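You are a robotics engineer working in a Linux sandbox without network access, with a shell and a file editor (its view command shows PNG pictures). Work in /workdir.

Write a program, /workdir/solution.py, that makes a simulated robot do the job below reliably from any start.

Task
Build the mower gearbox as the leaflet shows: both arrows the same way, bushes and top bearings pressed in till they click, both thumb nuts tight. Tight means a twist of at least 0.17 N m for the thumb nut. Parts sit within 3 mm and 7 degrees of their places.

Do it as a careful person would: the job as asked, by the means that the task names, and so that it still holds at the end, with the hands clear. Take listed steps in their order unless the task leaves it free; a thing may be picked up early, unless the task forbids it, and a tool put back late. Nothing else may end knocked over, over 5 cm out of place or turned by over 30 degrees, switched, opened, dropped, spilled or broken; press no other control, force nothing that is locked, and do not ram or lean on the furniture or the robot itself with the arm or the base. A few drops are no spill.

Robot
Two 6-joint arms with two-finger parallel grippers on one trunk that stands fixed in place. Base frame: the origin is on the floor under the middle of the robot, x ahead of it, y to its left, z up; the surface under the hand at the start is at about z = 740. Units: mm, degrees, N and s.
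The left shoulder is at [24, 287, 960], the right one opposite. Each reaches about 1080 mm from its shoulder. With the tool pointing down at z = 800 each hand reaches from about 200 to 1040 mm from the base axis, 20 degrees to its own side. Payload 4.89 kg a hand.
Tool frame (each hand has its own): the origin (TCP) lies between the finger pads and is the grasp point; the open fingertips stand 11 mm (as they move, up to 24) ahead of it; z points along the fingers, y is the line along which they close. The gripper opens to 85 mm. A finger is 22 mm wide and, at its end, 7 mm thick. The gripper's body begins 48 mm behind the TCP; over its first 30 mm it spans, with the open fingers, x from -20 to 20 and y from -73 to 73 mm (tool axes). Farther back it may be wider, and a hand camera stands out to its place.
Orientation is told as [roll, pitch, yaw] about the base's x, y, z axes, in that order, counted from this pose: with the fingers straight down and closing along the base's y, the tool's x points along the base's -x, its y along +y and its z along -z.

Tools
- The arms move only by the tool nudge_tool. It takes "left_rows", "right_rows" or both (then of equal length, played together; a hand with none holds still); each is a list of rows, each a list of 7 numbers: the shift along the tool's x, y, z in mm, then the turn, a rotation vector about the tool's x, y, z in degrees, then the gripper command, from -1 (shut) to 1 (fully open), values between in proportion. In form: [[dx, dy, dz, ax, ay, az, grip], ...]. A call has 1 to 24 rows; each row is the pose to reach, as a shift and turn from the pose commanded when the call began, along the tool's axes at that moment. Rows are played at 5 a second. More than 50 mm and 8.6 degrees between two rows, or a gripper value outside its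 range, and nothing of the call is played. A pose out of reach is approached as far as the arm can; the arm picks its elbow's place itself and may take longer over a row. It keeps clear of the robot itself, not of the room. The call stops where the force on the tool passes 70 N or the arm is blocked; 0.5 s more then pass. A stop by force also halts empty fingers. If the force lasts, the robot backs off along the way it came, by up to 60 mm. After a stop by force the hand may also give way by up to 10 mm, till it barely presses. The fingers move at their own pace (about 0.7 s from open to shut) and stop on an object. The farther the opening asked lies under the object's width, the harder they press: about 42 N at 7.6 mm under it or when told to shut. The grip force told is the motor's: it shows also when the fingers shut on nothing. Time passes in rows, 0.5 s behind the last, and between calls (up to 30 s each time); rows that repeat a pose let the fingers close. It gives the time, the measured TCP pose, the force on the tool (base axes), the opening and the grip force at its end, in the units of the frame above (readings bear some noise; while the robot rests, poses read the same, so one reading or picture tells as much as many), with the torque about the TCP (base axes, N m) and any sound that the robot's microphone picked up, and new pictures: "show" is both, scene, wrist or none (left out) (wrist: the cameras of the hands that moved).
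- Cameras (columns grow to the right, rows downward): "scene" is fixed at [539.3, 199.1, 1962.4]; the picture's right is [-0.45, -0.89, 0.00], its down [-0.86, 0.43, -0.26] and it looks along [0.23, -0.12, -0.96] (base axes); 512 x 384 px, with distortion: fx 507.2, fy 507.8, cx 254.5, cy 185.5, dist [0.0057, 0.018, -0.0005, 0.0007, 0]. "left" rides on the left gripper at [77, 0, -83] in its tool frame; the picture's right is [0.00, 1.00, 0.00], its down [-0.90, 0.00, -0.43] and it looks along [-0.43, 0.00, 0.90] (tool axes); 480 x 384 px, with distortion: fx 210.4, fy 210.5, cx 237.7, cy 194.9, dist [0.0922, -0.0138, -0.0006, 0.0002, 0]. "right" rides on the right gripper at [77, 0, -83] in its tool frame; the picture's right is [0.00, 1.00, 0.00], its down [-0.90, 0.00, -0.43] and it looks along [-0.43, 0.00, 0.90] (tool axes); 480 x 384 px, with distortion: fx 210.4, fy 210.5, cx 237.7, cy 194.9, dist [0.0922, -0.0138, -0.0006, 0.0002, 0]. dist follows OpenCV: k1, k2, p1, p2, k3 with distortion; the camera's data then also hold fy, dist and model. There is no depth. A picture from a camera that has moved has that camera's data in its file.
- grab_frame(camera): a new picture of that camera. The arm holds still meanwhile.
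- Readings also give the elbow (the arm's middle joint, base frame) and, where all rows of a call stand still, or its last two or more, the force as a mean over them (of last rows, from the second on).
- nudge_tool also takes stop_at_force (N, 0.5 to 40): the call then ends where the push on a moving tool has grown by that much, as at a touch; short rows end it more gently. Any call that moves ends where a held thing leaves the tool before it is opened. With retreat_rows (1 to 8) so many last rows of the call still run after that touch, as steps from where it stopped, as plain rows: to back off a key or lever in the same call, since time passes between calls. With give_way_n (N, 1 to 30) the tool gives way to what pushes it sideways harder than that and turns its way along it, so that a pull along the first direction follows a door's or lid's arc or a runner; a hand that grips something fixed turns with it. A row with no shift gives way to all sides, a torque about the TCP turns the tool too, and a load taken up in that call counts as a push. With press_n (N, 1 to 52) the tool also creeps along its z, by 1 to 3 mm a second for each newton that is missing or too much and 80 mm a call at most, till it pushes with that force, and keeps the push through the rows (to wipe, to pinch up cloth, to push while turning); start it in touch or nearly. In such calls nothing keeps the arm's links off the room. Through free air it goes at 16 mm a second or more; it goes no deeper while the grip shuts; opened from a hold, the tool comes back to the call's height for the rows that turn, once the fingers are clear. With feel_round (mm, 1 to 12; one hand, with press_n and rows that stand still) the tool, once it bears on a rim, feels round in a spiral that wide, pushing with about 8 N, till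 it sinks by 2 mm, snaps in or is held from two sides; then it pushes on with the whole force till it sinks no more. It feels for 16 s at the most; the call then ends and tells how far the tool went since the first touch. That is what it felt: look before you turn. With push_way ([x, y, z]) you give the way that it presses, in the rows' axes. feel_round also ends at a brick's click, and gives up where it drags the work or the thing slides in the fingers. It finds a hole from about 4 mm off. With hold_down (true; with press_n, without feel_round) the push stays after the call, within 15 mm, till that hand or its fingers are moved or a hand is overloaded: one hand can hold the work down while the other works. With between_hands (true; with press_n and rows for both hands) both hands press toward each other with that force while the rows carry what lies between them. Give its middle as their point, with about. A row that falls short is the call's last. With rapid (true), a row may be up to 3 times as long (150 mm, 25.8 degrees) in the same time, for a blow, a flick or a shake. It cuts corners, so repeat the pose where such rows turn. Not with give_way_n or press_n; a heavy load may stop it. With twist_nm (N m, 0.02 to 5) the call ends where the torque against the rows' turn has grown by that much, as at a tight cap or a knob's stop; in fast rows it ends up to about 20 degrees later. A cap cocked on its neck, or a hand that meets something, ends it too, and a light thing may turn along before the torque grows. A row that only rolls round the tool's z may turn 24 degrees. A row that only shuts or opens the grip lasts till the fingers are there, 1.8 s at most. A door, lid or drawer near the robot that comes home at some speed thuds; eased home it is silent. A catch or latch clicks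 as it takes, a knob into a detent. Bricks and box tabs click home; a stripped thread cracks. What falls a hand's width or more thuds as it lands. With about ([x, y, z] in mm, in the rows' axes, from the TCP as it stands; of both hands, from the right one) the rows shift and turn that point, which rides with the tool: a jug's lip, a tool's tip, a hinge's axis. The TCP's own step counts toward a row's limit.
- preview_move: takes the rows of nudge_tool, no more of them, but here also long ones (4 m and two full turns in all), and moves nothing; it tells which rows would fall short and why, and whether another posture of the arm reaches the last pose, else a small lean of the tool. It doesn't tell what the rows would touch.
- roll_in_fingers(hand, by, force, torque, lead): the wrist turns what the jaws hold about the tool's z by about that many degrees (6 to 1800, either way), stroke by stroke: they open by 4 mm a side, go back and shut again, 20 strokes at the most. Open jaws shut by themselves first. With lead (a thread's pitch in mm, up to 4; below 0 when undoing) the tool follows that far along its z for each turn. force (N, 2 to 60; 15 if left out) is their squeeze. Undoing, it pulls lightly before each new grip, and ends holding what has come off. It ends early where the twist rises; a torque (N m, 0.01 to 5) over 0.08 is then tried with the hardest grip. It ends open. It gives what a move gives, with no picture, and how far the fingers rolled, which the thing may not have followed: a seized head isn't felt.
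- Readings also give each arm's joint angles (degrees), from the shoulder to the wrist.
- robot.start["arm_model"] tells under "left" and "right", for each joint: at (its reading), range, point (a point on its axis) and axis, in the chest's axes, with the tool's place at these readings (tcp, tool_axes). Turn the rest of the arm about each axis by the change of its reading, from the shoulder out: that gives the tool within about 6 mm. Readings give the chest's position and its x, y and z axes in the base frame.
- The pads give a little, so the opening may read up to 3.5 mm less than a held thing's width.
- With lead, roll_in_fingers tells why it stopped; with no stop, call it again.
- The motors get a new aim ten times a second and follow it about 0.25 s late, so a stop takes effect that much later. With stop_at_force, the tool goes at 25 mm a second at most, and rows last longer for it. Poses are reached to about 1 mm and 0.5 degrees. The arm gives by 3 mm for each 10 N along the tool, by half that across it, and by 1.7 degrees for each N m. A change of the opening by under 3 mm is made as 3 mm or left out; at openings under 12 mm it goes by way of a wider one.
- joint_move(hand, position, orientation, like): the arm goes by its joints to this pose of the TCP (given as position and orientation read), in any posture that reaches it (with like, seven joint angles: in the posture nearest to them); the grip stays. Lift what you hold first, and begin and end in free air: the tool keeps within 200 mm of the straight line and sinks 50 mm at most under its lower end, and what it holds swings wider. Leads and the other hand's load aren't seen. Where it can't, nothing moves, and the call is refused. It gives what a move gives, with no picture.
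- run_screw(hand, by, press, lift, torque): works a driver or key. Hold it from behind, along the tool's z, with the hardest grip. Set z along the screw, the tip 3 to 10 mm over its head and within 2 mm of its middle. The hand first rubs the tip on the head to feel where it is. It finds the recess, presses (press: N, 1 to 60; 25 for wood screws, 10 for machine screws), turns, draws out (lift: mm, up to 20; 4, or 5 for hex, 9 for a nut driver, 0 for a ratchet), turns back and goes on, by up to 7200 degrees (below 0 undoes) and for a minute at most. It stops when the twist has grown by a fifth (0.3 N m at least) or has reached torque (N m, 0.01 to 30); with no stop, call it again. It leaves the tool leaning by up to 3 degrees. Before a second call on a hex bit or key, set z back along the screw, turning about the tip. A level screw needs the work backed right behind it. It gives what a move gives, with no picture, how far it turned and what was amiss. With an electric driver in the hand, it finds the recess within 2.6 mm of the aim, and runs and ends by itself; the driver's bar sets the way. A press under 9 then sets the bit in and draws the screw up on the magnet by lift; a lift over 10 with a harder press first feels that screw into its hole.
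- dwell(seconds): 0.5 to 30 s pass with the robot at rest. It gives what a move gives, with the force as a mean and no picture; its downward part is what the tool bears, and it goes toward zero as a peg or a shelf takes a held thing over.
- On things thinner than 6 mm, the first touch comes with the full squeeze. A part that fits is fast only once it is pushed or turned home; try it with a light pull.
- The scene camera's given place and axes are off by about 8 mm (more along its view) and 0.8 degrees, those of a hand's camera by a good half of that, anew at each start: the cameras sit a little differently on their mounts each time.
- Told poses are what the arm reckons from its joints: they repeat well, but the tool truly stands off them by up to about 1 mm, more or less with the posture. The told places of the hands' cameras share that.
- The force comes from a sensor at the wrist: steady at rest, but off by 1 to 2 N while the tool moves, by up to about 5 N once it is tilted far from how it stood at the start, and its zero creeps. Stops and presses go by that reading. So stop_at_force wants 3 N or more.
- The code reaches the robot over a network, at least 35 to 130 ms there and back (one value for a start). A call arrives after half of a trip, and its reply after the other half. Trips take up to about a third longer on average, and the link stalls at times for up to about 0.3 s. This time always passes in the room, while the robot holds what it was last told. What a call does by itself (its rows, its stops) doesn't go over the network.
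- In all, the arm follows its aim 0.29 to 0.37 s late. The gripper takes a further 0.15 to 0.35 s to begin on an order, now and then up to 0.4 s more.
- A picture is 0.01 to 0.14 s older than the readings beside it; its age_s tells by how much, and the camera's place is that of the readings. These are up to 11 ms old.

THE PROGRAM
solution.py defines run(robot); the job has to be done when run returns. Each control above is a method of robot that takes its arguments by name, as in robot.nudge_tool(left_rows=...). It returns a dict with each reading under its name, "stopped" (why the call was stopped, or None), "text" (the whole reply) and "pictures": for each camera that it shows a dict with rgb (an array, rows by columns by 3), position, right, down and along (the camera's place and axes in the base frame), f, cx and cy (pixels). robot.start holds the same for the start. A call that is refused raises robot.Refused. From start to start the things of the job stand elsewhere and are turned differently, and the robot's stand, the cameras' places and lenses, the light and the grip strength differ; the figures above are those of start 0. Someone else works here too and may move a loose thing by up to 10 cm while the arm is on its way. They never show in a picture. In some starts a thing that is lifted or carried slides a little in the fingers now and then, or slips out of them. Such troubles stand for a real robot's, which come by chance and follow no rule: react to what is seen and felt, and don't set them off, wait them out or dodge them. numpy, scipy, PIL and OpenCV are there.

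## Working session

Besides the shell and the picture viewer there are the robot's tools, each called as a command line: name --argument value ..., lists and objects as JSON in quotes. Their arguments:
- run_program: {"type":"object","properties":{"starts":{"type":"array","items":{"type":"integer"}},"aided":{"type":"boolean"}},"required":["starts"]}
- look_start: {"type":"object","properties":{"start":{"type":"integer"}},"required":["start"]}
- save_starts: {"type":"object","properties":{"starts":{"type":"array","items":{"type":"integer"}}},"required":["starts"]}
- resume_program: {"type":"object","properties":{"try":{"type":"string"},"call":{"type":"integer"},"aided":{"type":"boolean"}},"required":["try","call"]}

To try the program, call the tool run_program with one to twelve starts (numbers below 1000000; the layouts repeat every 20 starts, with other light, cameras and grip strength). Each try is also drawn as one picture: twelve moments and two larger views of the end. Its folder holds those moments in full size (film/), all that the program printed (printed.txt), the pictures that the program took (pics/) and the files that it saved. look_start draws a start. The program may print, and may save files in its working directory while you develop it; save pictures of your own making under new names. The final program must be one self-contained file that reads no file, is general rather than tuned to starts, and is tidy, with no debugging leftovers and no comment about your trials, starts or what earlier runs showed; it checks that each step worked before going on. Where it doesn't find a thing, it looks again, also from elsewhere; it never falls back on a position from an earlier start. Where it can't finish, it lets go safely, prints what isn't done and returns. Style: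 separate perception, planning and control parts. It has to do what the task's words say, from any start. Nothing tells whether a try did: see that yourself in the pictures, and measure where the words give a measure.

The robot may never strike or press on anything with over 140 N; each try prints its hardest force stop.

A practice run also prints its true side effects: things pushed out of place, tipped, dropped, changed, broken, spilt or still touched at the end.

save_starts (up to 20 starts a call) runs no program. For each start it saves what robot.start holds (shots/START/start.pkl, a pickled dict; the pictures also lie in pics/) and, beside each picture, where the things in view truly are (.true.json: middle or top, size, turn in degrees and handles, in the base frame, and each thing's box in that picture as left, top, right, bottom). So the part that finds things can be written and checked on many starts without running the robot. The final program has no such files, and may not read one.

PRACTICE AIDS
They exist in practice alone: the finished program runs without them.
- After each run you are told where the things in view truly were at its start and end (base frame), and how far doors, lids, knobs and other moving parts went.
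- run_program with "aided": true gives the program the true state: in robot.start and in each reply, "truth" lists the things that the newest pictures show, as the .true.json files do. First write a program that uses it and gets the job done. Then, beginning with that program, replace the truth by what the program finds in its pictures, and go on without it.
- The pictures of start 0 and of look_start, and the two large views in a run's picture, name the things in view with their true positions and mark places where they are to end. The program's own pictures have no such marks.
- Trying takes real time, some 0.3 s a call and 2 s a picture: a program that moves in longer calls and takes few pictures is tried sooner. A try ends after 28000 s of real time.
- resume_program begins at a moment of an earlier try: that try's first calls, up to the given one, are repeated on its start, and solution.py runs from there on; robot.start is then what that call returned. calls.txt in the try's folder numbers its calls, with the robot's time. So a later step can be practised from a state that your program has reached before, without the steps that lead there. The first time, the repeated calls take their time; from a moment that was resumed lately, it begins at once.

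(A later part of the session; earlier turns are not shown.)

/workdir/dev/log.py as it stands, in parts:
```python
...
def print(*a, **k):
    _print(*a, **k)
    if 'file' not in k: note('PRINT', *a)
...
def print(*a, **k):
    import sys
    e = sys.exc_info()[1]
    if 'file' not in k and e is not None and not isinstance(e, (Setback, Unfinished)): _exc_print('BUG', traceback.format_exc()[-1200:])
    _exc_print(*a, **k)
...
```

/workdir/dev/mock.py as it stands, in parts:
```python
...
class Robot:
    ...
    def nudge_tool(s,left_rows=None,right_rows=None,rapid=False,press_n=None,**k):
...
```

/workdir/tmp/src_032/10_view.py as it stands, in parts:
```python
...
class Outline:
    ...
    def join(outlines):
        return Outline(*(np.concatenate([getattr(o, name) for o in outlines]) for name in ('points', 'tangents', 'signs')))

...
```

resume_program --try "032_start106" --call 317

```text
start 106: the program ran to its end; ended at 571 s after 0 calls; force stops 1, the hardest at 70 N; side effects: none; picture: runs/037_start106/film.png
truly, at the start (base frame, mm): gearbox base middle [838.0, -52.0, 783.0], turned -79.0 degrees; long shaft middle [955.0, 204.0, 793.0], turned -118.0 degrees; short shaft middle [936.0, 169.0, 783.0], turned -118.0 degrees; short shaft middle [918.0, 133.0, 783.0], turned -118.0 degrees; gear spacer middle [866.0, 319.0, 746.0], turned -118.0 degrees; large gear middle [722.0, 378.0, 752.0], turned -86.0 degrees; double gear middle [888.0, 400.0, 756.0], turned -97.0 degrees; small gear middle [639.0, 282.0, 750.0], turned 118.0 degrees; gearbox cover middle [933.0, -335.0, 768.0], turned 115.0 degrees; hollow dowel middle [806.0, 219.0, 751.0], turned -22.0 degrees; hollow dowel middle [976.0, -45.0, 751.0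], turned 76.0 degrees; belt pulley middle [692.0, -54.0, 751.0], turned 64.0 degrees; bronze bush middle [733.0, 223.0, 749.0], turned -163.0 degrees; bronze bush middle [983.0, -112.0, 749.0], turned 142.0 degrees; bronze bush middle [621.0, 86.0, 749.0], turned 105.0 degrees; top bearing middle [696.0, -168.0, 748.0], turned -24.0 degrees
truly, at the end (base frame, mm): gearbox base middle [747.0, -28.0, 783.0], turned -79.0 degrees; long shaft middle [737.0, 20.0, 794.0], turned 50.0 degrees; short shaft middle [754.0, -64.0, 784.0], turned -68.0 degrees; short shaft middle [746.0, -22.0, 784.0], turned -81.0 degrees; gear spacer middle [765.0, 84.0, 753.0], turned 31.0 degrees; large gear middle [722.0, 378.0, 752.0], turned -86.0 degrees; double gear middle [888.0, 400.0, 756.0], turned -97.0 degrees; small gear middle [639.0, 282.0, 750.0], turned 118.0 degrees; gearbox cover middle [933.0, -335.0, 768.0], turned 115.0 degrees; hollow dowel middle [729.0, 62.0, 758.0], turned 86.0 degrees; hollow dowel middle [765.0, -117.0, 758.0], turned -30.0 degrees; belt pulley middle [657.0, -91.0, 751.0], turned 71.0 degrees; bronze bush middle [746.0, -22.0, 757.0], turned -158.0 degrees; bronze bush middle [754.0, -64.0, 757.0], turned 2.0 degrees; bronze bush middle [737.0, 20.0, 757.0], turned 103.0 degrees; top bearing middle [696.0, -168.0, 748.0], turned -24.0 degrees
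{'stopped': 'stopped in row 19 (left hand): the held thing left the tool; the commanded pose is now the measured one', 'clock': 571.2, 'left_position': [750.3, 54.7, 888.2], 'left_orientation': [0.0, 0.1, 81.1], 'left_wrist_force': [0.0, 0.5, -0.9], 'left_grip_width': 0.0}
```

```bash
cd /workdir; python3 - <<'EOF'
def load(r):
    L=[l.split() for l in open(f'/workdir/runs/{r}/calls.txt')]; t=[0]+[float(l[1]) for l in L]
    return [f"{l[0]}{l[3][0]}{t[i+1]-t[i]:.1f}" for i,l in enumerate(L)]
a,b=load('032_start106'),load('033_start106')
for i in range(88,320,24): print('A',' '.join(a[i:i+24])); print('B',' '.join(b[i:i+24])); print()
EOF
sed -n 6,88p runs/033_start106/notes.txt | cut -c1-150 | grep -v "body\|locate"
```

```text
A 89g0.0 90n2.3 91g0.1 92n23.8 93n2.0 94g0.1 95n2.3 96n1.8 97n1.7 98n2.0 99n2.3 100n3.3 101n0.9 102n1.4 103n1.1 104n5.8 105n4.1 106g0.1 107n2.5 108n2.1 109n2.1 110n4.4 111n1.7 112n1.1
B 89g0.0 90n2.3 91g0.1 92n19.7 93n2.1 94g0.0 95n2.3 96n1.9 97n1.8 98n2.1 99n2.3 100n3.1 101n0.8 102n1.5 103n1.1 104n5.7 105n4.1 106g0.0 107n2.6 108n2.1 109n2.1 110n4.4 111n2.1 112n1.1

A 113n2.5 114g0.0 115n3.2 116g0.1 117n1.0 118n2.3 119g0.1 120n2.5 121g0.1 122n2.2 123n1.9 124n1.7 125n2.0 126n3.7 127n3.6 128n0.8 129n1.8 130n1.0 131n1.1 132n1.5 133n1.5 134n1.5 135n2.8 136n1.9
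B 113n2.5 114g0.1 115n3.2 116g0.0 117n1.1 118n2.3 119g0.2 120n2.5 121g0.1 122n2.2 123n1.9 124n1.7 125n2.0 126n3.5 127n3.4 128n0.9 129n1.9 130n1.1 131n1.0 132n1.5 133n1.6 134n1.5 135n2.8 136n1.8

A 137n0.9 138n1.7 139n1.2 140n2.0 141n1.5 142g0.1 143n1.0 144n2.3 145g0.1 146n2.7 147g0.1 148n2.3 149n1.9 150n1.6 151n2.1 152n4.5 153n3.2 154n0.9 155n1.7 156n1.1 157n1.1 158n1.4 159n1.6 160n1.5
B 137n0.9 138n2.1 139n1.3 140n2.0 141n1.5 142g0.0 143n1.1 144n2.3 145g0.1 146n2.7 147g0.1 148n2.2 149n1.9 150n1.6 151n2.1 152n4.5 153n3.4 154n0.9 155n1.7 156n1.0 157n1.1 158n1.5 159n1.5 160n1.5

A 161n2.9 162n1.8 163n1.9 164n0.9 165n1.9 166n1.3 167n4.4 168n1.1 169n3.1 170g0.0 171n1.1 172n2.1 173g0.1 174n4.3 175g0.1 176n2.0 177n1.9 178n1.7 179n2.0 180n5.7 181n1.5 182n2.6 183n0.9 184n2.1
B 161n2.5 162n1.9 163n1.9 164n0.9 165n1.5 166n1.2 167n4.5 168n1.1 169n3.0 170g0.1 171n1.1 172n2.0 173g0.1 174n4.4 175g0.0 176n2.1 177n1.9 178n1.6 179n2.1 180n5.6 181n1.5 182n3.4 183n0.9 184n1.1

A 185n0.9 186n1.5 187n1.1 188n1.0 189n1.7 190n1.6 191n1.4 192n2.4 193n1.9 194n0.9 195n1.5 196n1.3 197n4.3 198n1.1 199n3.0 200g0.1 201n1.1 202n2.5 203g0.0 204n3.2 205g0.0 206n2.3 207n2.1 208n1.6
B 185n1.0 186n1.1 187n1.7 188n1.6 189n1.4 190n2.6 191n1.9 192n0.9 193n1.5 194n1.3 195n4.3 196n1.1 197n3.1 198g0.0 199n1.1 200n2.5 201g0.1 202n3.1 203g0.1 204n2.2 205n2.1 206n1.6 207n2.1 208n3.9

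A 209n2.1 210n3.9 211n2.5 212n0.9 213n5.4 214n1.3 215n0.9 216n1.4 217n1.1 218n4.2 219n1.0 220n4.3 221g0.1 222n2.1 223g0.0 224n2.1 225n2.4 226n1.8 227n2.1 228n3.1 229n3.0 230n0.9 231n1.7 232n1.3
B 209n5.2 210n0.9 211n1.9 212n0.8 213n2.3 214n1.2 215n0.9 216n1.1 217n1.0 218n4.3 219n1.1 220n3.1 221g0.0 222n1.1 223n2.3 224g0.1 225n4.7 226g0.1 227n2.1 228g0.0 229n2.1 230n2.5 231n1.6 232n2.1

A 233n2.1 234n4.1 235g0.1 236n1.1 237n2.2 238g0.0 239n4.8 240g0.0 241n2.3 242n2.1 243n1.7 244n2.0 245n5.6 246n2.0 247n5.5 248n2.7 249n0.9 250n1.7 251n1.1 252n4.0 253n1.1 254n3.0 255g0.1 256n1.1
B 233n3.1 234n3.4 235n0.9 236n1.5 237n1.2 238n2.2 239n4.1 240g0.1 241n1.1 242n2.0 243g0.1 244n4.4 245g0.0 246n2.3 247n2.1 248n1.6 249n2.1 250n5.5 251n1.5 252n5.5 253n2.7 254n0.9 255n1.5 256n1.0

A 257n2.1 258g0.1 259n3.9 260g0.1 261n2.1 262n2.5 263n1.6 264n2.1 265n5.5 266n1.1 267n3.8 268n0.9 269n1.7 270n1.2 271n1.8 272n1.5 273g0.0 274n1.1 275n2.2 276g0.0 277n2.6 278g0.0 279n2.1 280n2.5
B 257n4.0 258n1.1 259n3.1 260g0.0 261n1.1 262n2.2 263g0.0 264n4.0 265g0.0 266n2.2 267n2.4 268n1.7 269n2.0 270n5.6 271n1.1 272n3.9 273n0.9 274n1.4 275n1.5 276n1.7 277n2.1 278g0.0 279n1.1 280n2.2

A 281n1.7 282n2.0 283n4.3 284n3.9 285n0.9 286n1.5 287n1.3 288n1.6 289n1.5 290g0.0 291n1.1 292n2.2 293g0.0 294n2.6 295g0.0 296n2.1 297n2.5 298n1.7 299n2.0 300n5.1 301n3.9 302n0.8 303n1.1 304n1.3
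B 281g0.0 282n2.6 283g0.0 284n2.1 285n2.5 286n1.6 287n2.1 288n4.3 289n3.7 290n0.9 291n1.7 292n1.3 293n1.6 294n2.1 295g0.1 296n1.0 297n2.2 298g0.1 299n2.5 300g0.1 301n2.0 302n2.5 303n1.7 304n2.0

A 305n1.7 306n3.3 307g0.0 308n1.1 309n2.3 310g0.0 311n4.0 312g0.0 313n2.2 314n1.9 315n2.1 316n2.0 317n4.7 318n1.4 319n1.7 320n1.1 321n1.3 322n1.7 323g0.0 324n5.2 325g0.0 326n2.7 327g0.1 328n2.9
B 305n5.1 306n4.0 307n0.8 308n1.3 309n1.3 310n1.7 311n3.3 312g0.0 313n1.1 314n2.3 315g0.0 316n4.0 317g0.1 318n2.2 319n1.9 320n1.4 321n2.1 322n5.3 323n5.5 324n1.3 325n0.9 326n1.1 327n1.0 328n1.9

[91 126] STEP base cpu 23
[97 154]   picked right pulley yaw 170 tilt 0 lean 0 w 21.1 [-0.1  0.3  0.4] tips 15.5
[101 162]   lowered 0.3 end -3.5 yaw 178 F [0.1 0.  0.7] w 21.1
[103 164]   set down [657. -90. 740.] 178 0
[112 189]   slid left [-90.  30.   0.] along -6.0 tilt 0 Frame(place=array([746.65, -16.07, 740.  ]), yaw=101.39384228659743)
[114 191] STEP bush cpu 26
[114 191]   adopt bush False
[124 206]   picked left bush yaw 101 tilt 0 lean 0 w 21.1 [0.4 0.1 0.3] tips 10.9
[128 216]   lowered 9.3 end 5.0 yaw 101 F [ 3.7 -2.8 -0.4] w 21.1
[135 228]   bears 0.82 F [ 0.1 -0.9  0.8] w 13.9
[136 229]    !! left nudge_tool [737.1, 22.0, 789.8] [-3.9, 3.0, 22.8] 14.3 ['snap']  []
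[136 229]   pressed True 25.43 F [-3.9  3.  22.8] w 14.3
[139 234] STEP bush cpu 27
[139 234]   adopt bush False
[150 249]   picked left bush yaw 100 tilt 0 lean 0 w 21.8 [1.  0.  0.3] tips 10.4
[154 260]   lowered 9.3 end 5.0 yaw 101 F [ 3.1  0.  -0.9] w 21.8
[161 271]   bears 0.71 F [0.4 0.  0.6] w 13.3
[163 275]    !! left nudge_tool [746.2, -20.3, 789.7] [-6.5, 5.3, 32.1] 13.9 ['snap']  []
[163 275]   pressed True 25.32 F [-6.5  5.3 32.1] w 13.9
[166 278] STEP bush cpu 28
[166 278]   adopt bush False
[178 300]   picked right bush yaw -124 tilt -19 lean 0 w 22.1 [ 0.5  1.7 -0.5] tips 10.7
[183 314]   lowered 9.2 end 5.0 yaw 101 F [-0.3 -0.3  0.3] w 22.1
[190 324]   bears 1.82 F [0.3 0.3 1.3] w 13.6
[191 326]    !! right nudge_tool [756.0, -61.5, 790.8] [-2.9, -1.9, 21.4] 13.6 ['snap']  []
[191 326]   pressed True 26.42 F [-2.9 -1.9 21.4] w 13.6
[194 330] STEP dowel cpu 29
[194 330]   adopt dowel False
[206 351]   picked left dowel yaw -5 tilt 0 lean 0 w 11.6 [-0.4 -0.2 -0.1] tips 13.1
[210 363]   lowered 21.8 end 2.5 yaw 101 F [ 3.1 -0.1 -2. ] w 11.6
[212 366]   lowered 18.4 end 2.5 yaw 101 F [ 0.1 -0.1  0. ] w 11.6
[215 370]   lowered 7.0 end 2.5 yaw 101 F [-0.2  0.5  0.9] w 11.6
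[217 372] STEP dowel cpu 29
[217 372]   adopt dowel False
[226 389] PRINT dowel: something stands in the way of the dowel
[226 389]   adopt dowel False
[231 398]   picked right dowel yaw -150 tilt -28 lean 0 w 11.6 [ 0.6  2.1 -0.9] tips 3.7
[235 407]   lowered -0.0 end -3.5 yaw -146 F [ 0.5  1.5 -0.8] w 11.6
[237 410]   set down [873. -78. 740.] -146 -28
[248 430]   picked right dowel yaw -121 tilt 0 lean 0 w 11.9 [0.3 0.5 0.1] tips 13.3
[254 448]   lowered 6.9 end 2.5 yaw 101 F [0.3 0.2 0.3] w 11.9
[256 450] STEP long shaft cpu 31
[256 450]   adopt long shaft False
[268 472]   picked left long shaft yaw 115 tilt -10 lean 0 w 9.9 [ 1.6  0.2 -0.2] tips 76.5
[273 486]   lowered 7.4 end 2.5 yaw 281 F [-1.6  0.6  0.1] w 9.9
[275 489] STEP short shaft cpu 31
[275 489]   adopt short shaft False
[286 504]   picked left short shaft yaw -115 tilt -10 lean 0 w 9.9 [-0.4 -0.3  0.4] tips 55.7
[290 516]   lowered 7.0 end 2.5 yaw 281 F [-0.2  0.2  0.1] w 9.9
[292 518] STEP short shaft cpu 32
[292 518]   adopt short shaft False
[303 534]   picked left short shaft yaw -128 tilt -10 lean 0 w 9.5 [ 0.  -0.1 -0.4] tips 55.9
[307 546]   lowered 7.1 end 2.5 yaw 281 F [ 1.8  0.  -1.7] w 9.5
[309 549] STEP spacer cpu 32
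[309 549]   adopt spacer False
[320 567]   picked left spacer yaw -73 tilt 0 lean 0 w 17.7 [ 0.4  0.4 -0.3] tips 4.0
[325 582]   lowered 26.0 end 21.5 yaw 101 F [1. 1. 0.] w 17.7
[327 584] STEP large gear cpu 33
```

resume_program --try "032_start106" --call 211

```text
start 106: the program ran to its end; ended at 366 s after 0 calls; force stops 1, the hardest at 70 N; side effects: gb dowel0 is still touched; picture: runs/038_start106/film.png
truly, at the start (base frame, mm): gearbox base middle [838.0, -52.0, 783.0], turned -79.0 degrees; long shaft middle [955.0, 204.0, 793.0], turned -118.0 degrees; short shaft middle [936.0, 169.0, 783.0], turned -118.0 degrees; short shaft middle [918.0, 133.0, 783.0], turned -118.0 degrees; gear spacer middle [866.0, 319.0, 746.0], turned -118.0 degrees; large gear middle [722.0, 378.0, 752.0], turned -86.0 degrees; double gear middle [888.0, 400.0, 756.0], turned -97.0 degrees; small gear middle [639.0, 282.0, 750.0], turned 118.0 degrees; gearbox cover middle [933.0, -335.0, 768.0], turned 115.0 degrees; hollow dowel middle [806.0, 219.0, 751.0], turned -22.0 degrees; hollow dowel middle [976.0, -45.0, 751.0], turned 76.0 degrees; belt pulley middle [692.0, -54.0, 751.0], turned 64.0 degrees; bronze bush middle [733.0, 223.0, 749.0], turned -163.0 degrees; bronze bush middle [983.0, -112.0, 749.0], turned 142.0 degrees; bronze bush middle [621.0, 86.0, 749.0], turned 105.0 degrees; top bearing middle [696.0, -168.0, 748.0], turned -24.0 degrees
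truly, at the end (base frame, mm): gearbox base middle [747.0, -28.0, 783.0], turned -79.0 degrees; long shaft middle [955.0, 204.0, 793.0], turned -118.0 degrees; short shaft middle [936.0, 169.0, 783.0], turned -118.0 degrees; short shaft middle [918.0, 133.0, 783.0], turned -118.0 degrees; gear spacer middle [866.0, 319.0, 746.0], turned -118.0 degrees; large gear middle [722.0, 378.0, 752.0], turned -86.0 degrees; double gear middle [888.0, 400.0, 756.0], turned -97.0 degrees; small gear middle [639.0, 282.0, 750.0], turned 118.0 degrees; gearbox cover middle [933.0, -335.0, 768.0], turned 115.0 degrees; hollow dowel middle [729.0, 63.0, 833.0], turned 86.0 degrees; hollow dowel middle [976.0, -45.0, 751.0], turned 76.0 degrees; belt pulley middle [657.0, -91.0, 751.0], turned 71.0 degrees; bronze bush middle [746.0, -22.0, 757.0], turned -158.0 degrees; bronze bush middle [754.0, -64.0, 757.0], turned 2.0 degrees; bronze bush middle [737.0, 20.0, 757.0], turned 103.0 degrees; top bearing middle [696.0, -168.0, 748.0], turned -24.0 degrees
{'stopped': "stopped in row 10 (left hand): the force on the tool changed by as much as was asked; the commanded pose now lies on the row's line, as far along as the tool got", 'clock': 365.9, 'left_position': [727.6, 61.7, 859.7], 'left_orientation': [0.0, -0.2, 101.3], 'left_wrist_force': [0.6, -0.2, -0.7], 'left_grip_width': 11.6}
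```

resume_program --try "032_start106" --call 210

```text
start 106: the program ran to its end; ended at 363 s after 0 calls; force stops 1, the hardest at 70 N; side effects: gb dowel0 is still touched; picture: runs/039_start106/film.png
truly, at the start (base frame, mm): gearbox base middle [838.0, -52.0, 783.0], turned -79.0 degrees; long shaft middle [955.0, 204.0, 793.0], turned -118.0 degrees; short shaft middle [936.0, 169.0, 783.0], turned -118.0 degrees; short shaft middle [918.0, 133.0, 783.0], turned -118.0 degrees; gear spacer middle [866.0, 319.0, 746.0], turned -118.0 degrees; large gear middle [722.0, 378.0, 752.0], turned -86.0 degrees; double gear middle [888.0, 400.0, 756.0], turned -97.0 degrees; small gear middle [639.0, 282.0, 750.0], turned 118.0 degrees; gearbox cover middle [933.0, -335.0, 768.0], turned 115.0 degrees; hollow dowel middle [806.0, 219.0, 751.0], turned -22.0 degrees; hollow dowel middle [976.0, -45.0, 751.0], turned 76.0 degrees; belt pulley middle [692.0, -54.0, 751.0], turned 64.0 degrees; bronze bush middle [733.0, 223.0, 749.0], turned -163.0 degrees; bronze bush middle [983.0, -112.0, 749.0], turned 142.0 degrees; bronze bush middle [621.0, 86.0, 749.0], turned 105.0 degrees; top bearing middle [696.0, -168.0, 748.0], turned -24.0 degrees
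truly, at the end (base frame, mm): gearbox base middle [747.0, -28.0, 783.0], turned -79.0 degrees; long shaft middle [955.0, 204.0, 793.0], turned -118.0 degrees; short shaft middle [936.0, 169.0, 783.0], turned -118.0 degrees; short shaft middle [918.0, 133.0, 783.0], turned -118.0 degrees; gear spacer middle [866.0, 319.0, 746.0], turned -118.0 degrees; large gear middle [722.0, 378.0, 752.0], turned -86.0 degrees; double gear middle [888.0, 400.0, 756.0], turned -97.0 degrees; small gear middle [639.0, 282.0, 750.0], turned 118.0 degrees; gearbox cover middle [933.0, -335.0, 768.0], turned 115.0 degrees; hollow dowel middle [728.0, 63.0, 848.0], turned 86.0 degrees; hollow dowel middle [976.0, -45.0, 751.0], turned 76.0 degrees; belt pulley middle [657.0, -91.0, 751.0], turned 71.0 degrees; bronze bush middle [746.0, -22.0, 757.0], turned -159.0 degrees; bronze bush middle [755.0, -64.0, 757.0], turned 2.0 degrees; bronze bush middle [738.0, 20.0, 757.0], turned 103.0 degrees; top bearing middle [696.0, -168.0, 748.0], turned -24.0 degrees
{'stopped': None, 'clock': 363.4, 'left_position': [727.2, 61.6, 874.6], 'left_orientation': [0.2, -0.2, 101.3], 'left_wrist_force': [0.2, 0.2, -0.5], 'left_grip_width': 11.6}
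```

resume_program --try "032_start106" --call 182

```text
start 106: the program ran to its end; ended at 316 s after 0 calls; force stops 1, the hardest at 70 N; side effects: gb bush1 is still touched; picture: runs/040_start106/film.png
truly, at the start (base frame, mm): gearbox base middle [838.0, -52.0, 783.0], turned -79.0 degrees; long shaft middle [955.0, 204.0, 793.0], turned -118.0 degrees; short shaft middle [936.0, 169.0, 783.0], turned -118.0 degrees; short shaft middle [918.0, 133.0, 783.0], turned -118.0 degrees; gear spacer middle [866.0, 319.0, 746.0], turned -118.0 degrees; large gear middle [722.0, 378.0, 752.0], turned -86.0 degrees; double gear middle [888.0, 400.0, 756.0], turned -97.0 degrees; small gear middle [639.0, 282.0, 750.0], turned 118.0 degrees; gearbox cover middle [933.0, -335.0, 768.0], turned 115.0 degrees; hollow dowel middle [806.0, 219.0, 751.0], turned -22.0 degrees; hollow dowel middle [976.0, -45.0, 751.0], turned 76.0 degrees; belt pulley middle [692.0, -54.0, 751.0], turned 64.0 degrees; bronze bush middle [733.0, 223.0, 749.0], turned -163.0 degrees; bronze bush middle [983.0, -112.0, 749.0], turned 142.0 degrees; bronze bush middle [621.0, 86.0, 749.0], turned 105.0 degrees; top bearing middle [696.0, -168.0, 748.0], turned -24.0 degrees
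truly, at the end (base frame, mm): gearbox base middle [747.0, -28.0, 783.0], turned -79.0 degrees; long shaft middle [955.0, 204.0, 793.0], turned -118.0 degrees; short shaft middle [936.0, 169.0, 783.0], turned -118.0 degrees; short shaft middle [918.0, 133.0, 783.0], turned -118.0 degrees; gear spacer middle [866.0, 319.0, 746.0], turned -118.0 degrees; large gear middle [722.0, 378.0, 752.0], turned -86.0 degrees; double gear middle [888.0, 400.0, 756.0], turned -97.0 degrees; small gear middle [639.0, 282.0, 750.0], turned 118.0 degrees; gearbox cover middle [933.0, -335.0, 768.0], turned 115.0 degrees; hollow dowel middle [806.0, 219.0, 751.0], turned -22.0 degrees; hollow dowel middle [976.0, -45.0, 751.0], turned 76.0 degrees; belt pulley middle [657.0, -91.0, 751.0], turned 71.0 degrees; bronze bush middle [746.0, -22.0, 757.0], turned -158.0 degrees; bronze bush middle [755.0, -63.0, 760.0], turned 5.0 degrees; bronze bush middle [738.0, 20.0, 757.0], turned 103.0 degrees; top bearing middle [696.0, -168.0, 748.0], turned -24.0 degrees
{'stopped': "stopped in row 10 (right hand): the force on the tool changed by as much as was asked; the commanded pose now lies on the row's line, as far along as the tool got", 'clock': 315.9, 'left_position': [558.8, 519.5, 1001.3], 'left_orientation': [0.1, -0.1, 0.1], 'left_wrist_force': [0.3, 0.4, 0.2], 'left_grip_width': 32.3}
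```

```bash
cd /workdir; cat > solution.py <<'EOF'
def run(robot):
    print(robot.start.get('text'))
EOF
```

```text
(no output)
```

resume_program --try "032_start106" --call 177

```text
start 106: the program ran to its end; ended at 302 s after 0 calls; force stops 1, the hardest at 70 N; side effects: none; picture: runs/041_start106/film.png
truly, at the start (base frame, mm): gearbox base middle [838.0, -52.0, 783.0], turned -79.0 degrees; long shaft middle [955.0, 204.0, 793.0], turned -118.0 degrees; short shaft middle [936.0, 169.0, 783.0], turned -118.0 degrees; short shaft middle [918.0, 133.0, 783.0], turned -118.0 degrees; gear spacer middle [866.0, 319.0, 746.0], turned -118.0 degrees; large gear middle [722.0, 378.0, 752.0], turned -86.0 degrees; double gear middle [888.0, 400.0, 756.0], turned -97.0 degrees; small gear middle [639.0, 282.0, 750.0], turned 118.0 degrees; gearbox cover middle [933.0, -335.0, 768.0], turned 115.0 degrees; hollow dowel middle [806.0, 219.0, 751.0], turned -22.0 degrees; hollow dowel middle [976.0, -45.0, 751.0], turned 76.0 degrees; belt pulley middle [692.0, -54.0, 751.0], turned 64.0 degrees; bronze bush middle [733.0, 223.0, 749.0], turned -163.0 degrees; bronze bush middle [983.0, -112.0, 749.0], turned 142.0 degrees; bronze bush middle [621.0, 86.0, 749.0], turned 105.0 degrees; top bearing middle [696.0, -168.0, 748.0], turned -24.0 degrees
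truly, at the end (base frame, mm): gearbox base middle [747.0, -28.0, 783.0], turned -79.0 degrees; long shaft middle [955.0, 204.0, 793.0], turned -118.0 degrees; short shaft middle [936.0, 169.0, 783.0], turned -118.0 degrees; short shaft middle [918.0, 133.0, 783.0], turned -118.0 degrees; gear spacer middle [866.0, 319.0, 746.0], turned -118.0 degrees; large gear middle [722.0, 378.0, 752.0], turned -86.0 degrees; double gear middle [888.0, 400.0, 756.0], turned -97.0 degrees; small gear middle [639.0, 282.0, 750.0], turned 118.0 degrees; gearbox cover middle [933.0, -335.0, 768.0], turned 115.0 degrees; hollow dowel middle [806.0, 219.0, 751.0], turned -22.0 degrees; hollow dowel middle [976.0, -45.0, 751.0], turned 76.0 degrees; belt pulley middle [657.0, -91.0, 751.0], turned 71.0 degrees; bronze bush middle [746.0, -22.0, 757.0], turned -158.0 degrees; bronze bush middle [983.0, -112.0, 749.0], turned 142.0 degrees; bronze bush middle [738.0, 20.0, 757.0], turned 103.0 degrees; top bearing middle [696.0, -168.0, 748.0], turned -24.0 degrees
clock: 302.4
left_position: [558.8, 519.4, 1001.3]
left_orientation: [0.1, -0.1, 0.1]
left_wrist_force: [0.2, -0.2, -0.9]
left_moment: [0.01, 0.06, 0.0]
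left_grip_width: 32.3
left_grasp_force: 0.0
left_joint angles: [-26.5, 3.3, 0.0, 107.8, 111.3, 90.0, -26.4]
left_elbow: [85.0, 425.0, 1384.0]
right_position: [981.0, -114.2, 776.7]
right_orientation: [0.2, 19.0, -124.1]
right_wrist_force: [0.7, 1.6, -0.1]
right_moment: [-0.23, 0.08, 0.0]
right_grip_width: 37.7
right_grasp_force: 0.0
right_joint angles: [6.9, 77.6, 0.0, 22.3, 112.8, 75.9, 132.6]
right_elbow: [470.9, -363.0, 1051.0]
right joints allow a turn about the tool's z of: [40.0, -300.0]
chest position: [0.0, -0.1, 960.0]
chest axes: [[1.0, 0.0, 0.0], [0.0, 1.0, 0.0], [0.0, 0.0, 1.0]]
stops so far: 1, the hardest at 70 N
```

```bash
cd /workdir; cat > solution.py <<'EOF'
def run(robot):
    print([l for l in robot.start.get('text').splitlines() if any(k in l for k in ('stop', 'position', 'force', 'width', 'heard'))])
EOF
```

```text
(no output)
```

resume_program --try "032_start106" --call 113

```text
start 106: the program ran to its end; ended at 195 s after 0 calls; force stops 0; side effects: none; picture: runs/042_start106/film.png
truly, at the start (base frame, mm): gearbox base middle [838.0, -52.0, 783.0], turned -79.0 degrees; long shaft middle [955.0, 204.0, 793.0], turned -118.0 degrees; short shaft middle [936.0, 169.0, 783.0], turned -118.0 degrees; short shaft middle [918.0, 133.0, 783.0], turned -118.0 degrees; gear spacer middle [866.0, 319.0, 746.0], turned -118.0 degrees; large gear middle [722.0, 378.0, 752.0], turned -86.0 degrees; double gear middle [888.0, 400.0, 756.0], turned -97.0 degrees; small gear middle [639.0, 282.0, 750.0], turned 118.0 degrees; gearbox cover middle [933.0, -335.0, 768.0], turned 115.0 degrees; hollow dowel middle [806.0, 219.0, 751.0], turned -22.0 degrees; hollow dowel middle [976.0, -45.0, 751.0], turned 76.0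 degrees; belt pulley middle [692.0, -54.0, 751.0], turned 64.0 degrees; bronze bush middle [733.0, 223.0, 749.0], turned -163.0 degrees; bronze bush middle [983.0, -112.0, 749.0], turned 142.0 degrees; bronze bush middle [621.0, 86.0, 749.0], turned 105.0 degrees; top bearing middle [696.0, -168.0, 748.0], turned -24.0 degrees
truly, at the end (base frame, mm): gearbox base middle [747.0, -28.0, 783.0], turned -79.0 degrees; long shaft middle [955.0, 204.0, 793.0], turned -118.0 degrees; short shaft middle [936.0, 169.0, 783.0], turned -118.0 degrees; short shaft middle [918.0, 133.0, 783.0], turned -118.0 degrees; gear spacer middle [866.0, 319.0, 746.0], turned -118.0 degrees; large gear middle [722.0, 378.0, 752.0], turned -86.0 degrees; double gear middle [888.0, 400.0, 756.0], turned -97.0 degrees; small gear middle [639.0, 282.0, 750.0], turned 118.0 degrees; gearbox cover middle [933.0, -335.0, 768.0], turned 115.0 degrees; hollow dowel middle [806.0, 219.0, 751.0], turned -22.0 degrees; hollow dowel middle [976.0, -45.0, 751.0], turned 76.0 degrees; belt pulley middle [657.0, -91.0, 751.0], turned 71.0 degrees; bronze bush middle [733.0, 223.0, 749.0], turned -163.0 degrees; bronze bush middle [983.0, -112.0, 749.0], turned 142.0 degrees; bronze bush middle [621.0, 86.0, 749.0], turned 105.0 degrees; top bearing middle [696.0, -168.0, 748.0], turned -24.0 degrees
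['left_position: [730.0, 68.1, 875.4]', 'left_wrist_force: [0.5, -0.3, -0.3]', 'left_mean force: [0.34, 0.26, -0.27]', 'left_grip_width: 85.3', 'left_grasp_force: 0.0', 'right_position: [560.8, -519.7, 1000.3]', 'right_wrist_force: [0.2, 0.3, -0.1]', 'right_mean force: [0.24, 0.21, -0.11]', 'right_grip_width: 37.1', 'right_grasp_force: 0.1', 'chest position: [0.0, -0.1, 960.0]']
```

resume_program --try "032_start106" --call 136

```text
start 106: the program ran to its end; ended at 233 s after 0 calls; force stops 0; side effects: gb bush2 is still touched; picture: runs/043_start106/film.png
truly, at the start (base frame, mm): gearbox base middle [838.0, -52.0, 783.0], turned -79.0 degrees; long shaft middle [955.0, 204.0, 793.0], turned -118.0 degrees; short shaft middle [936.0, 169.0, 783.0], turned -118.0 degrees; short shaft middle [918.0, 133.0, 783.0], turned -118.0 degrees; gear spacer middle [866.0, 319.0, 746.0], turned -118.0 degrees; large gear middle [722.0, 378.0, 752.0], turned -86.0 degrees; double gear middle [888.0, 400.0, 756.0], turned -97.0 degrees; small gear middle [639.0, 282.0, 750.0], turned 118.0 degrees; gearbox cover middle [933.0, -335.0, 768.0], turned 115.0 degrees; hollow dowel middle [806.0, 219.0, 751.0], turned -22.0 degrees; hollow dowel middle [976.0, -45.0, 751.0], turned 76.0 degrees; belt pulley middle [692.0, -54.0, 751.0], turned 64.0 degrees; bronze bush middle [733.0, 223.0, 749.0], turned -163.0 degrees; bronze bush middle [983.0, -112.0, 749.0], turned 142.0 degrees; bronze bush middle [621.0, 86.0, 749.0], turned 105.0 degrees; top bearing middle [696.0, -168.0, 748.0], turned -24.0 degrees
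truly, at the end (base frame, mm): gearbox base middle [747.0, -28.0, 783.0], turned -79.0 degrees; long shaft middle [955.0, 204.0, 793.0], turned -118.0 degrees; short shaft middle [936.0, 169.0, 783.0], turned -118.0 degrees; short shaft middle [918.0, 133.0, 783.0], turned -118.0 degrees; gear spacer middle [866.0, 319.0, 746.0], turned -118.0 degrees; large gear middle [722.0, 378.0, 752.0], turned -86.0 degrees; double gear middle [888.0, 400.0, 756.0], turned -97.0 degrees; gearbox cover middle [933.0, -335.0, 768.0], turned 115.0 degrees; hollow dowel middle [806.0, 219.0, 751.0], turned -22.0 degrees; hollow dowel middle [976.0, -45.0, 751.0], turned 76.0 degrees; belt pulley middle [657.0, -91.0, 751.0], turned 71.0 degrees; bronze bush middle [983.0, -112.0, 749.0], turned 142.0 degrees; bronze bush middle [738.0, 20.0, 757.0], turned 103.0 degrees; top bearing middle [696.0, -168.0, 748.0], turned -24.0 degrees; top bearing middle [628.0, 14.0, 748.0], turned -92.0 degrees; top bearing middle [692.0, -322.0, 748.0], turned -91.0 degrees
['left_position: [736.3, 20.1, 789.9]', 'left_wrist_force: [-3.4, 3.4, 22.5]', 'left_mean force: [-2.64, 2.99, 19.2]', 'left_grip_width: 14.3', 'left_grasp_force: 2.2', 'right_position: [560.3, -520.2, 1000.5]', 'right_wrist_force: [-0.4, 0.2, -0.1]', 'right_mean force: [-0.21, 0.19, -0.06]', 'right_grip_width: 37.1', 'right_grasp_force: 0.1', 'chest position: [-0.6, -0.0, 959.9]', 'heard: snap']
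```

resume_program --try "032_start106" --call 163

```text
start 106: the program ran to its end; ended at 279 s after 0 calls; force stops 1, the hardest at 70 N; side effects: gb bush0 is still touched; picture: runs/044_start106/film.png
truly, at the start (base frame, mm): gearbox base middle [838.0, -52.0, 783.0], turned -79.0 degrees; long shaft middle [955.0, 204.0, 793.0], turned -118.0 degrees; short shaft middle [936.0, 169.0, 783.0], turned -118.0 degrees; short shaft middle [918.0, 133.0, 783.0], turned -118.0 degrees; gear spacer middle [866.0, 319.0, 746.0], turned -118.0 degrees; large gear middle [722.0, 378.0, 752.0], turned -86.0 degrees; double gear middle [888.0, 400.0, 756.0], turned -97.0 degrees; small gear middle [639.0, 282.0, 750.0], turned 118.0 degrees; gearbox cover middle [933.0, -335.0, 768.0], turned 115.0 degrees; hollow dowel middle [806.0, 219.0, 751.0], turned -22.0 degrees; hollow dowel middle [976.0, -45.0, 751.0], turned 76.0 degrees; belt pulley middle [692.0, -54.0, 751.0], turned 64.0 degrees; bronze bush middle [733.0, 223.0, 749.0], turned -163.0 degrees; bronze bush middle [983.0, -112.0, 749.0], turned 142.0 degrees; bronze bush middle [621.0, 86.0, 749.0], turned 105.0 degrees; top bearing middle [696.0, -168.0, 748.0], turned -24.0 degrees
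truly, at the end (base frame, mm): gearbox base middle [747.0, -28.0, 783.0], turned -79.0 degrees; long shaft middle [955.0, 204.0, 793.0], turned -118.0 degrees; short shaft middle [936.0, 169.0, 783.0], turned -118.0 degrees; short shaft middle [918.0, 133.0, 783.0], turned -118.0 degrees; gear spacer middle [866.0, 319.0, 746.0], turned -118.0 degrees; large gear middle [722.0, 378.0, 752.0], turned -86.0 degrees; double gear middle [888.0, 400.0, 756.0], turned -97.0 degrees; gearbox cover middle [933.0, -335.0, 768.0], turned 115.0 degrees; hollow dowel middle [806.0, 219.0, 751.0], turned -22.0 degrees; hollow dowel middle [976.0, -45.0, 751.0], turned 76.0 degrees; belt pulley middle [657.0, -91.0, 751.0], turned 71.0 degrees; bronze bush middle [983.0, -112.0, 749.0], turned 142.0 degrees; bronze bush middle [738.0, 20.0, 757.0], turned 103.0 degrees; top bearing middle [696.0, -168.0, 748.0], turned -24.0 degrees; top bearing middle [628.0, 14.0, 748.0], turned -92.0 degrees; top bearing middle [692.0, -322.0, 748.0], turned -91.0 degrees
['left_position: [746.8, -22.0, 789.8]', 'left_wrist_force: [-2.7, 4.1, 31.5]', 'left_mean force: [-4.76, 4.28, 30.92]', 'left_grip_width: 11.9', 'left_grasp_force: 2.4', 'right_position: [560.2, -520.0, 1000.4]', 'right_wrist_force: [0.6, 0.4, -0.1]', 'right_mean force: [0.64, 0.31, -0.18]', 'right_grip_width: 37.1', 'right_grasp_force: 0.1', 'chest position: [-0.8, -0.0, 959.9]', 'heard: snap', 'stops so far: 1, the hardest at 70 N']
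```

resume_program --try "032_start106" --call 153

```text
start 106: the program ran to its end; ended at 262 s after 0 calls; force stops 1, the hardest at 70 N; side effects: gb bush0 is still touched; picture: runs/045_start106/film.png
truly, at the start (base frame, mm): gearbox base middle [838.0, -52.0, 783.0], turned -79.0 degrees; long shaft middle [955.0, 204.0, 793.0], turned -118.0 degrees; short shaft middle [936.0, 169.0, 783.0], turned -118.0 degrees; short shaft middle [918.0, 133.0, 783.0], turned -118.0 degrees; gear spacer middle [866.0, 319.0, 746.0], turned -118.0 degrees; large gear middle [722.0, 378.0, 752.0], turned -86.0 degrees; double gear middle [888.0, 400.0, 756.0], turned -97.0 degrees; small gear middle [639.0, 282.0, 750.0], turned 118.0 degrees; gearbox cover middle [933.0, -335.0, 768.0], turned 115.0 degrees; hollow dowel middle [806.0, 219.0, 751.0], turned -22.0 degrees; hollow dowel middle [976.0, -45.0, 751.0], turned 76.0 degrees; belt pulley middle [692.0, -54.0, 751.0], turned 64.0 degrees; bronze bush middle [733.0, 223.0, 749.0], turned -163.0 degrees; bronze bush middle [983.0, -112.0, 749.0], turned 142.0 degrees; bronze bush middle [621.0, 86.0, 749.0], turned 105.0 degrees; top bearing middle [696.0, -168.0, 748.0], turned -24.0 degrees
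truly, at the end (base frame, mm): gearbox base middle [747.0, -28.0, 783.0], turned -79.0 degrees; long shaft middle [955.0, 204.0, 793.0], turned -118.0 degrees; short shaft middle [936.0, 169.0, 783.0], turned -118.0 degrees; short shaft middle [918.0, 133.0, 783.0], turned -118.0 degrees; gear spacer middle [866.0, 319.0, 746.0], turned -118.0 degrees; large gear middle [722.0, 378.0, 752.0], turned -86.0 degrees; double gear middle [888.0, 400.0, 756.0], turned -97.0 degrees; gearbox cover middle [933.0, -335.0, 768.0], turned 115.0 degrees; hollow dowel middle [806.0, 219.0, 751.0], turned -22.0 degrees; hollow dowel middle [976.0, -45.0, 751.0], turned 76.0 degrees; belt pulley middle [657.0, -91.0, 751.0], turned 71.0 degrees; bronze bush middle [983.0, -112.0, 749.0], turned 142.0 degrees; bronze bush middle [738.0, 20.0, 757.0], turned 103.0 degrees; top bearing middle [696.0, -168.0, 748.0], turned -24.0 degrees; top bearing middle [628.0, 14.0, 748.0], turned -92.0 degrees; top bearing middle [692.0, -322.0, 748.0], turned -91.0 degrees
['left_position: [744.9, -22.8, 783.7]', 'left_wrist_force: [0.2, 0.6, 0.4]', 'left_grip_width: 21.8', 'left_grasp_force: 57.7', 'right_position: [560.9, -520.1, 1000.0]', 'right_wrist_force: [0.2, 0.3, -0.2]', 'right_grip_width: 37.1', 'right_grasp_force: 0.0', 'chest position: [0.0, -0.1, 960.0]', 'stops so far: 1, the hardest at 70 N', "stopped in row 13 (left hand): the force on the tool changed by as much as was asked; the commanded pose now lies on the row's line, as far along as the tool got"]
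```

resume_program --try "032_start106" --call 149

```text
start 106: the program ran to its end; ended at 251 s after 0 calls; force stops 1, the hardest at 70 N; side effects: none; picture: runs/046_start106/film.png
truly, at the start (base frame, mm): gearbox base middle [838.0, -52.0, 783.0], turned -79.0 degrees; long shaft middle [955.0, 204.0, 793.0], turned -118.0 degrees; short shaft middle [936.0, 169.0, 783.0], turned -118.0 degrees; short shaft middle [918.0, 133.0, 783.0], turned -118.0 degrees; gear spacer middle [866.0, 319.0, 746.0], turned -118.0 degrees; large gear middle [722.0, 378.0, 752.0], turned -86.0 degrees; double gear middle [888.0, 400.0, 756.0], turned -97.0 degrees; small gear middle [639.0, 282.0, 750.0], turned 118.0 degrees; gearbox cover middle [933.0, -335.0, 768.0], turned 115.0 degrees; hollow dowel middle [806.0, 219.0, 751.0], turned -22.0 degrees; hollow dowel middle [976.0, -45.0, 751.0], turned 76.0 degrees; belt pulley middle [692.0, -54.0, 751.0], turned 64.0 degrees; bronze bush middle [733.0, 223.0, 749.0], turned -163.0 degrees; bronze bush middle [983.0, -112.0, 749.0], turned 142.0 degrees; bronze bush middle [621.0, 86.0, 749.0], turned 105.0 degrees; top bearing middle [696.0, -168.0, 748.0], turned -24.0 degrees
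truly, at the end (base frame, mm): gearbox base middle [747.0, -28.0, 783.0], turned -79.0 degrees; long shaft middle [955.0, 204.0, 793.0], turned -118.0 degrees; short shaft middle [936.0, 169.0, 783.0], turned -118.0 degrees; short shaft middle [918.0, 133.0, 783.0], turned -118.0 degrees; gear spacer middle [866.0, 319.0, 746.0], turned -118.0 degrees; large gear middle [722.0, 378.0, 752.0], turned -86.0 degrees; double gear middle [888.0, 400.0, 756.0], turned -97.0 degrees; gearbox cover middle [933.0, -335.0, 768.0], turned 115.0 degrees; hollow dowel middle [806.0, 219.0, 751.0], turned -22.0 degrees; hollow dowel middle [976.0, -45.0, 751.0], turned 76.0 degrees; belt pulley middle [657.0, -91.0, 751.0], turned 71.0 degrees; bronze bush middle [983.0, -112.0, 749.0], turned 142.0 degrees; bronze bush middle [738.0, 20.0, 757.0], turned 103.0 degrees; top bearing middle [696.0, -168.0, 748.0], turned -24.0 degrees; top bearing middle [628.0, 14.0, 748.0], turned -92.0 degrees; top bearing middle [692.0, -322.0, 748.0], turned -91.0 degrees
['left_position: [731.8, 221.5, 774.4]', 'left_wrist_force: [0.1, 0.4, -0.1]', 'left_grip_width: 37.7', 'left_grasp_force: 0.0', 'right_position: [560.9, -520.1, 1000.0]', 'right_wrist_force: [0.2, 0.2, -0.4]', 'right_grip_width: 37.1', 'right_grasp_force: 0.0', 'chest position: [0.0, -0.1, 960.0]', 'stops so far: 1, the hardest at 70 N']
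```

resume_program --try "032_start106" --call 138

```text
start 106: the program ran to its end; ended at 236 s after 0 calls; force stops 1, the hardest at 70 N; side effects: none; picture: runs/047_start106/film.png
truly, at the start (base frame, mm): gearbox base middle [838.0, -52.0, 783.0], turned -79.0 degrees; long shaft middle [955.0, 204.0, 793.0], turned -118.0 degrees; short shaft middle [936.0, 169.0, 783.0], turned -118.0 degrees; short shaft middle [918.0, 133.0, 783.0], turned -118.0 degrees; gear spacer middle [866.0, 319.0, 746.0], turned -118.0 degrees; large gear middle [722.0, 378.0, 752.0], turned -86.0 degrees; double gear middle [888.0, 400.0, 756.0], turned -97.0 degrees; small gear middle [639.0, 282.0, 750.0], turned 118.0 degrees; gearbox cover middle [933.0, -335.0, 768.0], turned 115.0 degrees; hollow dowel middle [806.0, 219.0, 751.0], turned -22.0 degrees; hollow dowel middle [976.0, -45.0, 751.0], turned 76.0 degrees; belt pulley middle [692.0, -54.0, 751.0], turned 64.0 degrees; bronze bush middle [733.0, 223.0, 749.0], turned -163.0 degrees; bronze bush middle [983.0, -112.0, 749.0], turned 142.0 degrees; bronze bush middle [621.0, 86.0, 749.0], turned 105.0 degrees; top bearing middle [696.0, -168.0, 748.0], turned -24.0 degrees
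truly, at the end (base frame, mm): gearbox base middle [747.0, -28.0, 783.0], turned -79.0 degrees; long shaft middle [955.0, 204.0, 793.0], turned -118.0 degrees; short shaft middle [936.0, 169.0, 783.0], turned -118.0 degrees; short shaft middle [918.0, 133.0, 783.0], turned -118.0 degrees; gear spacer middle [866.0, 319.0, 746.0], turned -118.0 degrees; large gear middle [722.0, 378.0, 752.0], turned -86.0 degrees; double gear middle [888.0, 400.0, 756.0], turned -97.0 degrees; gearbox cover middle [933.0, -335.0, 768.0], turned 115.0 degrees; hollow dowel middle [806.0, 219.0, 751.0], turned -22.0 degrees; hollow dowel middle [976.0, -45.0, 751.0], turned 76.0 degrees; belt pulley middle [657.0, -91.0, 751.0], turned 71.0 degrees; bronze bush middle [983.0, -112.0, 749.0], turned 142.0 degrees; bronze bush middle [738.0, 20.0, 757.0], turned 103.0 degrees; top bearing middle [696.0, -168.0, 748.0], turned -24.0 degrees; top bearing middle [628.0, 14.0, 748.0], turned -92.0 degrees; top bearing middle [692.0, -322.0, 748.0], turned -91.0 degrees
['left_position: [734.8, 20.6, 781.4]', 'left_wrist_force: [-0.1, -0.3, -0.3]', 'left_grip_width: 32.0', 'left_grasp_force: 0.0', 'right_position: [560.7, -520.3, 1000.3]', 'right_wrist_force: [-0.3, 0.1, 0.2]', 'right_grip_width: 37.1', 'right_grasp_force: 0.0', 'chest position: [0.0, -0.1, 960.0]', 'stops so far: 1, the hardest at 70 N', 'stopped in row 1 (left hand): the force on the tool passed its limit at 70 N (the readings are from after the stop); the commanded pose is now the measured one']
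```

```bash
cd /workdir; cat > solution.py <<'EOF'
def tell(name, r):
    print(name, r['left_position'], r['left_wrist_force'], r['left_grip_width'], (r['stopped'] or '')[:60])
def run(robot):
    tell('start', robot.start)
    g = 2 * 13.5 / 85 - 1
    tell('still', robot.nudge_tool(left_rows=[[0, 0, 0, 0, 0, 0, g]] * 2))
    for k in range(4):
        tell('rise 4', robot.nudge_tool(left_rows=[[0, 0, -4, 0, 0, 0, g]]))
    tell('open', robot.nudge_tool(left_rows=[[0, 0, 0, 0, 0, 0, 2 * 32 / 85 - 1]] * 2))
EOF
```

```text
(no output)
```

resume_program --try "032_start106" --call 136

```text
start 106: the program ran to its end; ended at 239 s after 6 calls; force stops 0; side effects: none; picture: runs/048_start106/film.png
truly, at the start (base frame, mm): gearbox base middle [838.0, -52.0, 783.0], turned -79.0 degrees; long shaft middle [955.0, 204.0, 793.0], turned -118.0 degrees; short shaft middle [936.0, 169.0, 783.0], turned -118.0 degrees; short shaft middle [918.0, 133.0, 783.0], turned -118.0 degrees; gear spacer middle [866.0, 319.0, 746.0], turned -118.0 degrees; large gear middle [722.0, 378.0, 752.0], turned -86.0 degrees; double gear middle [888.0, 400.0, 756.0], turned -97.0 degrees; small gear middle [639.0, 282.0, 750.0], turned 118.0 degrees; gearbox cover middle [933.0, -335.0, 768.0], turned 115.0 degrees; hollow dowel middle [806.0, 219.0, 751.0], turned -22.0 degrees; hollow dowel middle [976.0, -45.0, 751.0], turned 76.0 degrees; belt pulley middle [692.0, -54.0, 751.0], turned 64.0 degrees; bronze bush middle [733.0, 223.0, 749.0], turned -163.0 degrees; bronze bush middle [983.0, -112.0, 749.0], turned 142.0 degrees; bronze bush middle [621.0, 86.0, 749.0], turned 105.0 degrees; top bearing middle [696.0, -168.0, 748.0], turned -24.0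 degrees
truly, at the end (base frame, mm): gearbox base middle [747.0, -28.0, 783.0], turned -79.0 degrees; long shaft middle [955.0, 204.0, 793.0], turned -118.0 degrees; short shaft middle [936.0, 169.0, 783.0], turned -118.0 degrees; short shaft middle [918.0, 133.0, 783.0], turned -118.0 degrees; gear spacer middle [866.0, 319.0, 746.0], turned -118.0 degrees; large gear middle [722.0, 378.0, 752.0], turned -86.0 degrees; double gear middle [888.0, 400.0, 756.0], turned -97.0 degrees; gearbox cover middle [933.0, -335.0, 768.0], turned 115.0 degrees; hollow dowel middle [806.0, 219.0, 751.0], turned -22.0 degrees; hollow dowel middle [976.0, -45.0, 751.0], turned 76.0 degrees; belt pulley middle [657.0, -91.0, 751.0], turned 71.0 degrees; bronze bush middle [983.0, -112.0, 749.0], turned 142.0 degrees; bronze bush middle [738.0, 20.0, 757.0], turned 103.0 degrees; top bearing middle [696.0, -168.0, 748.0], turned -24.0 degrees; top bearing middle [628.0, 14.0, 748.0], turned -92.0 degrees; top bearing middle [692.0, -322.0, 748.0], turned -91.0 degrees
start [736.3, 20.1, 789.9] [-3.4, 3.4, 22.5] 14.3 
still [736.4, 20.2, 789.9] [-3.0, 3.2, 22.3] 14.3 
rise 4 [736.3, 20.1, 790.0] [-1.0, 2.1, 15.0] 13.9 
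rise 4 [736.2, 20.1, 790.1] [1.3, 0.7, 7.3] 13.9 
rise 4 [735.6, 20.4, 790.1] [1.3, 0.3, -0.3] 13.9 
rise 4 [735.5, 20.5, 793.7] [0.1, 0.7, -0.5] 13.9 
open [735.5, 20.5, 793.7] [0.0, 0.8, -0.8] 32.0
```

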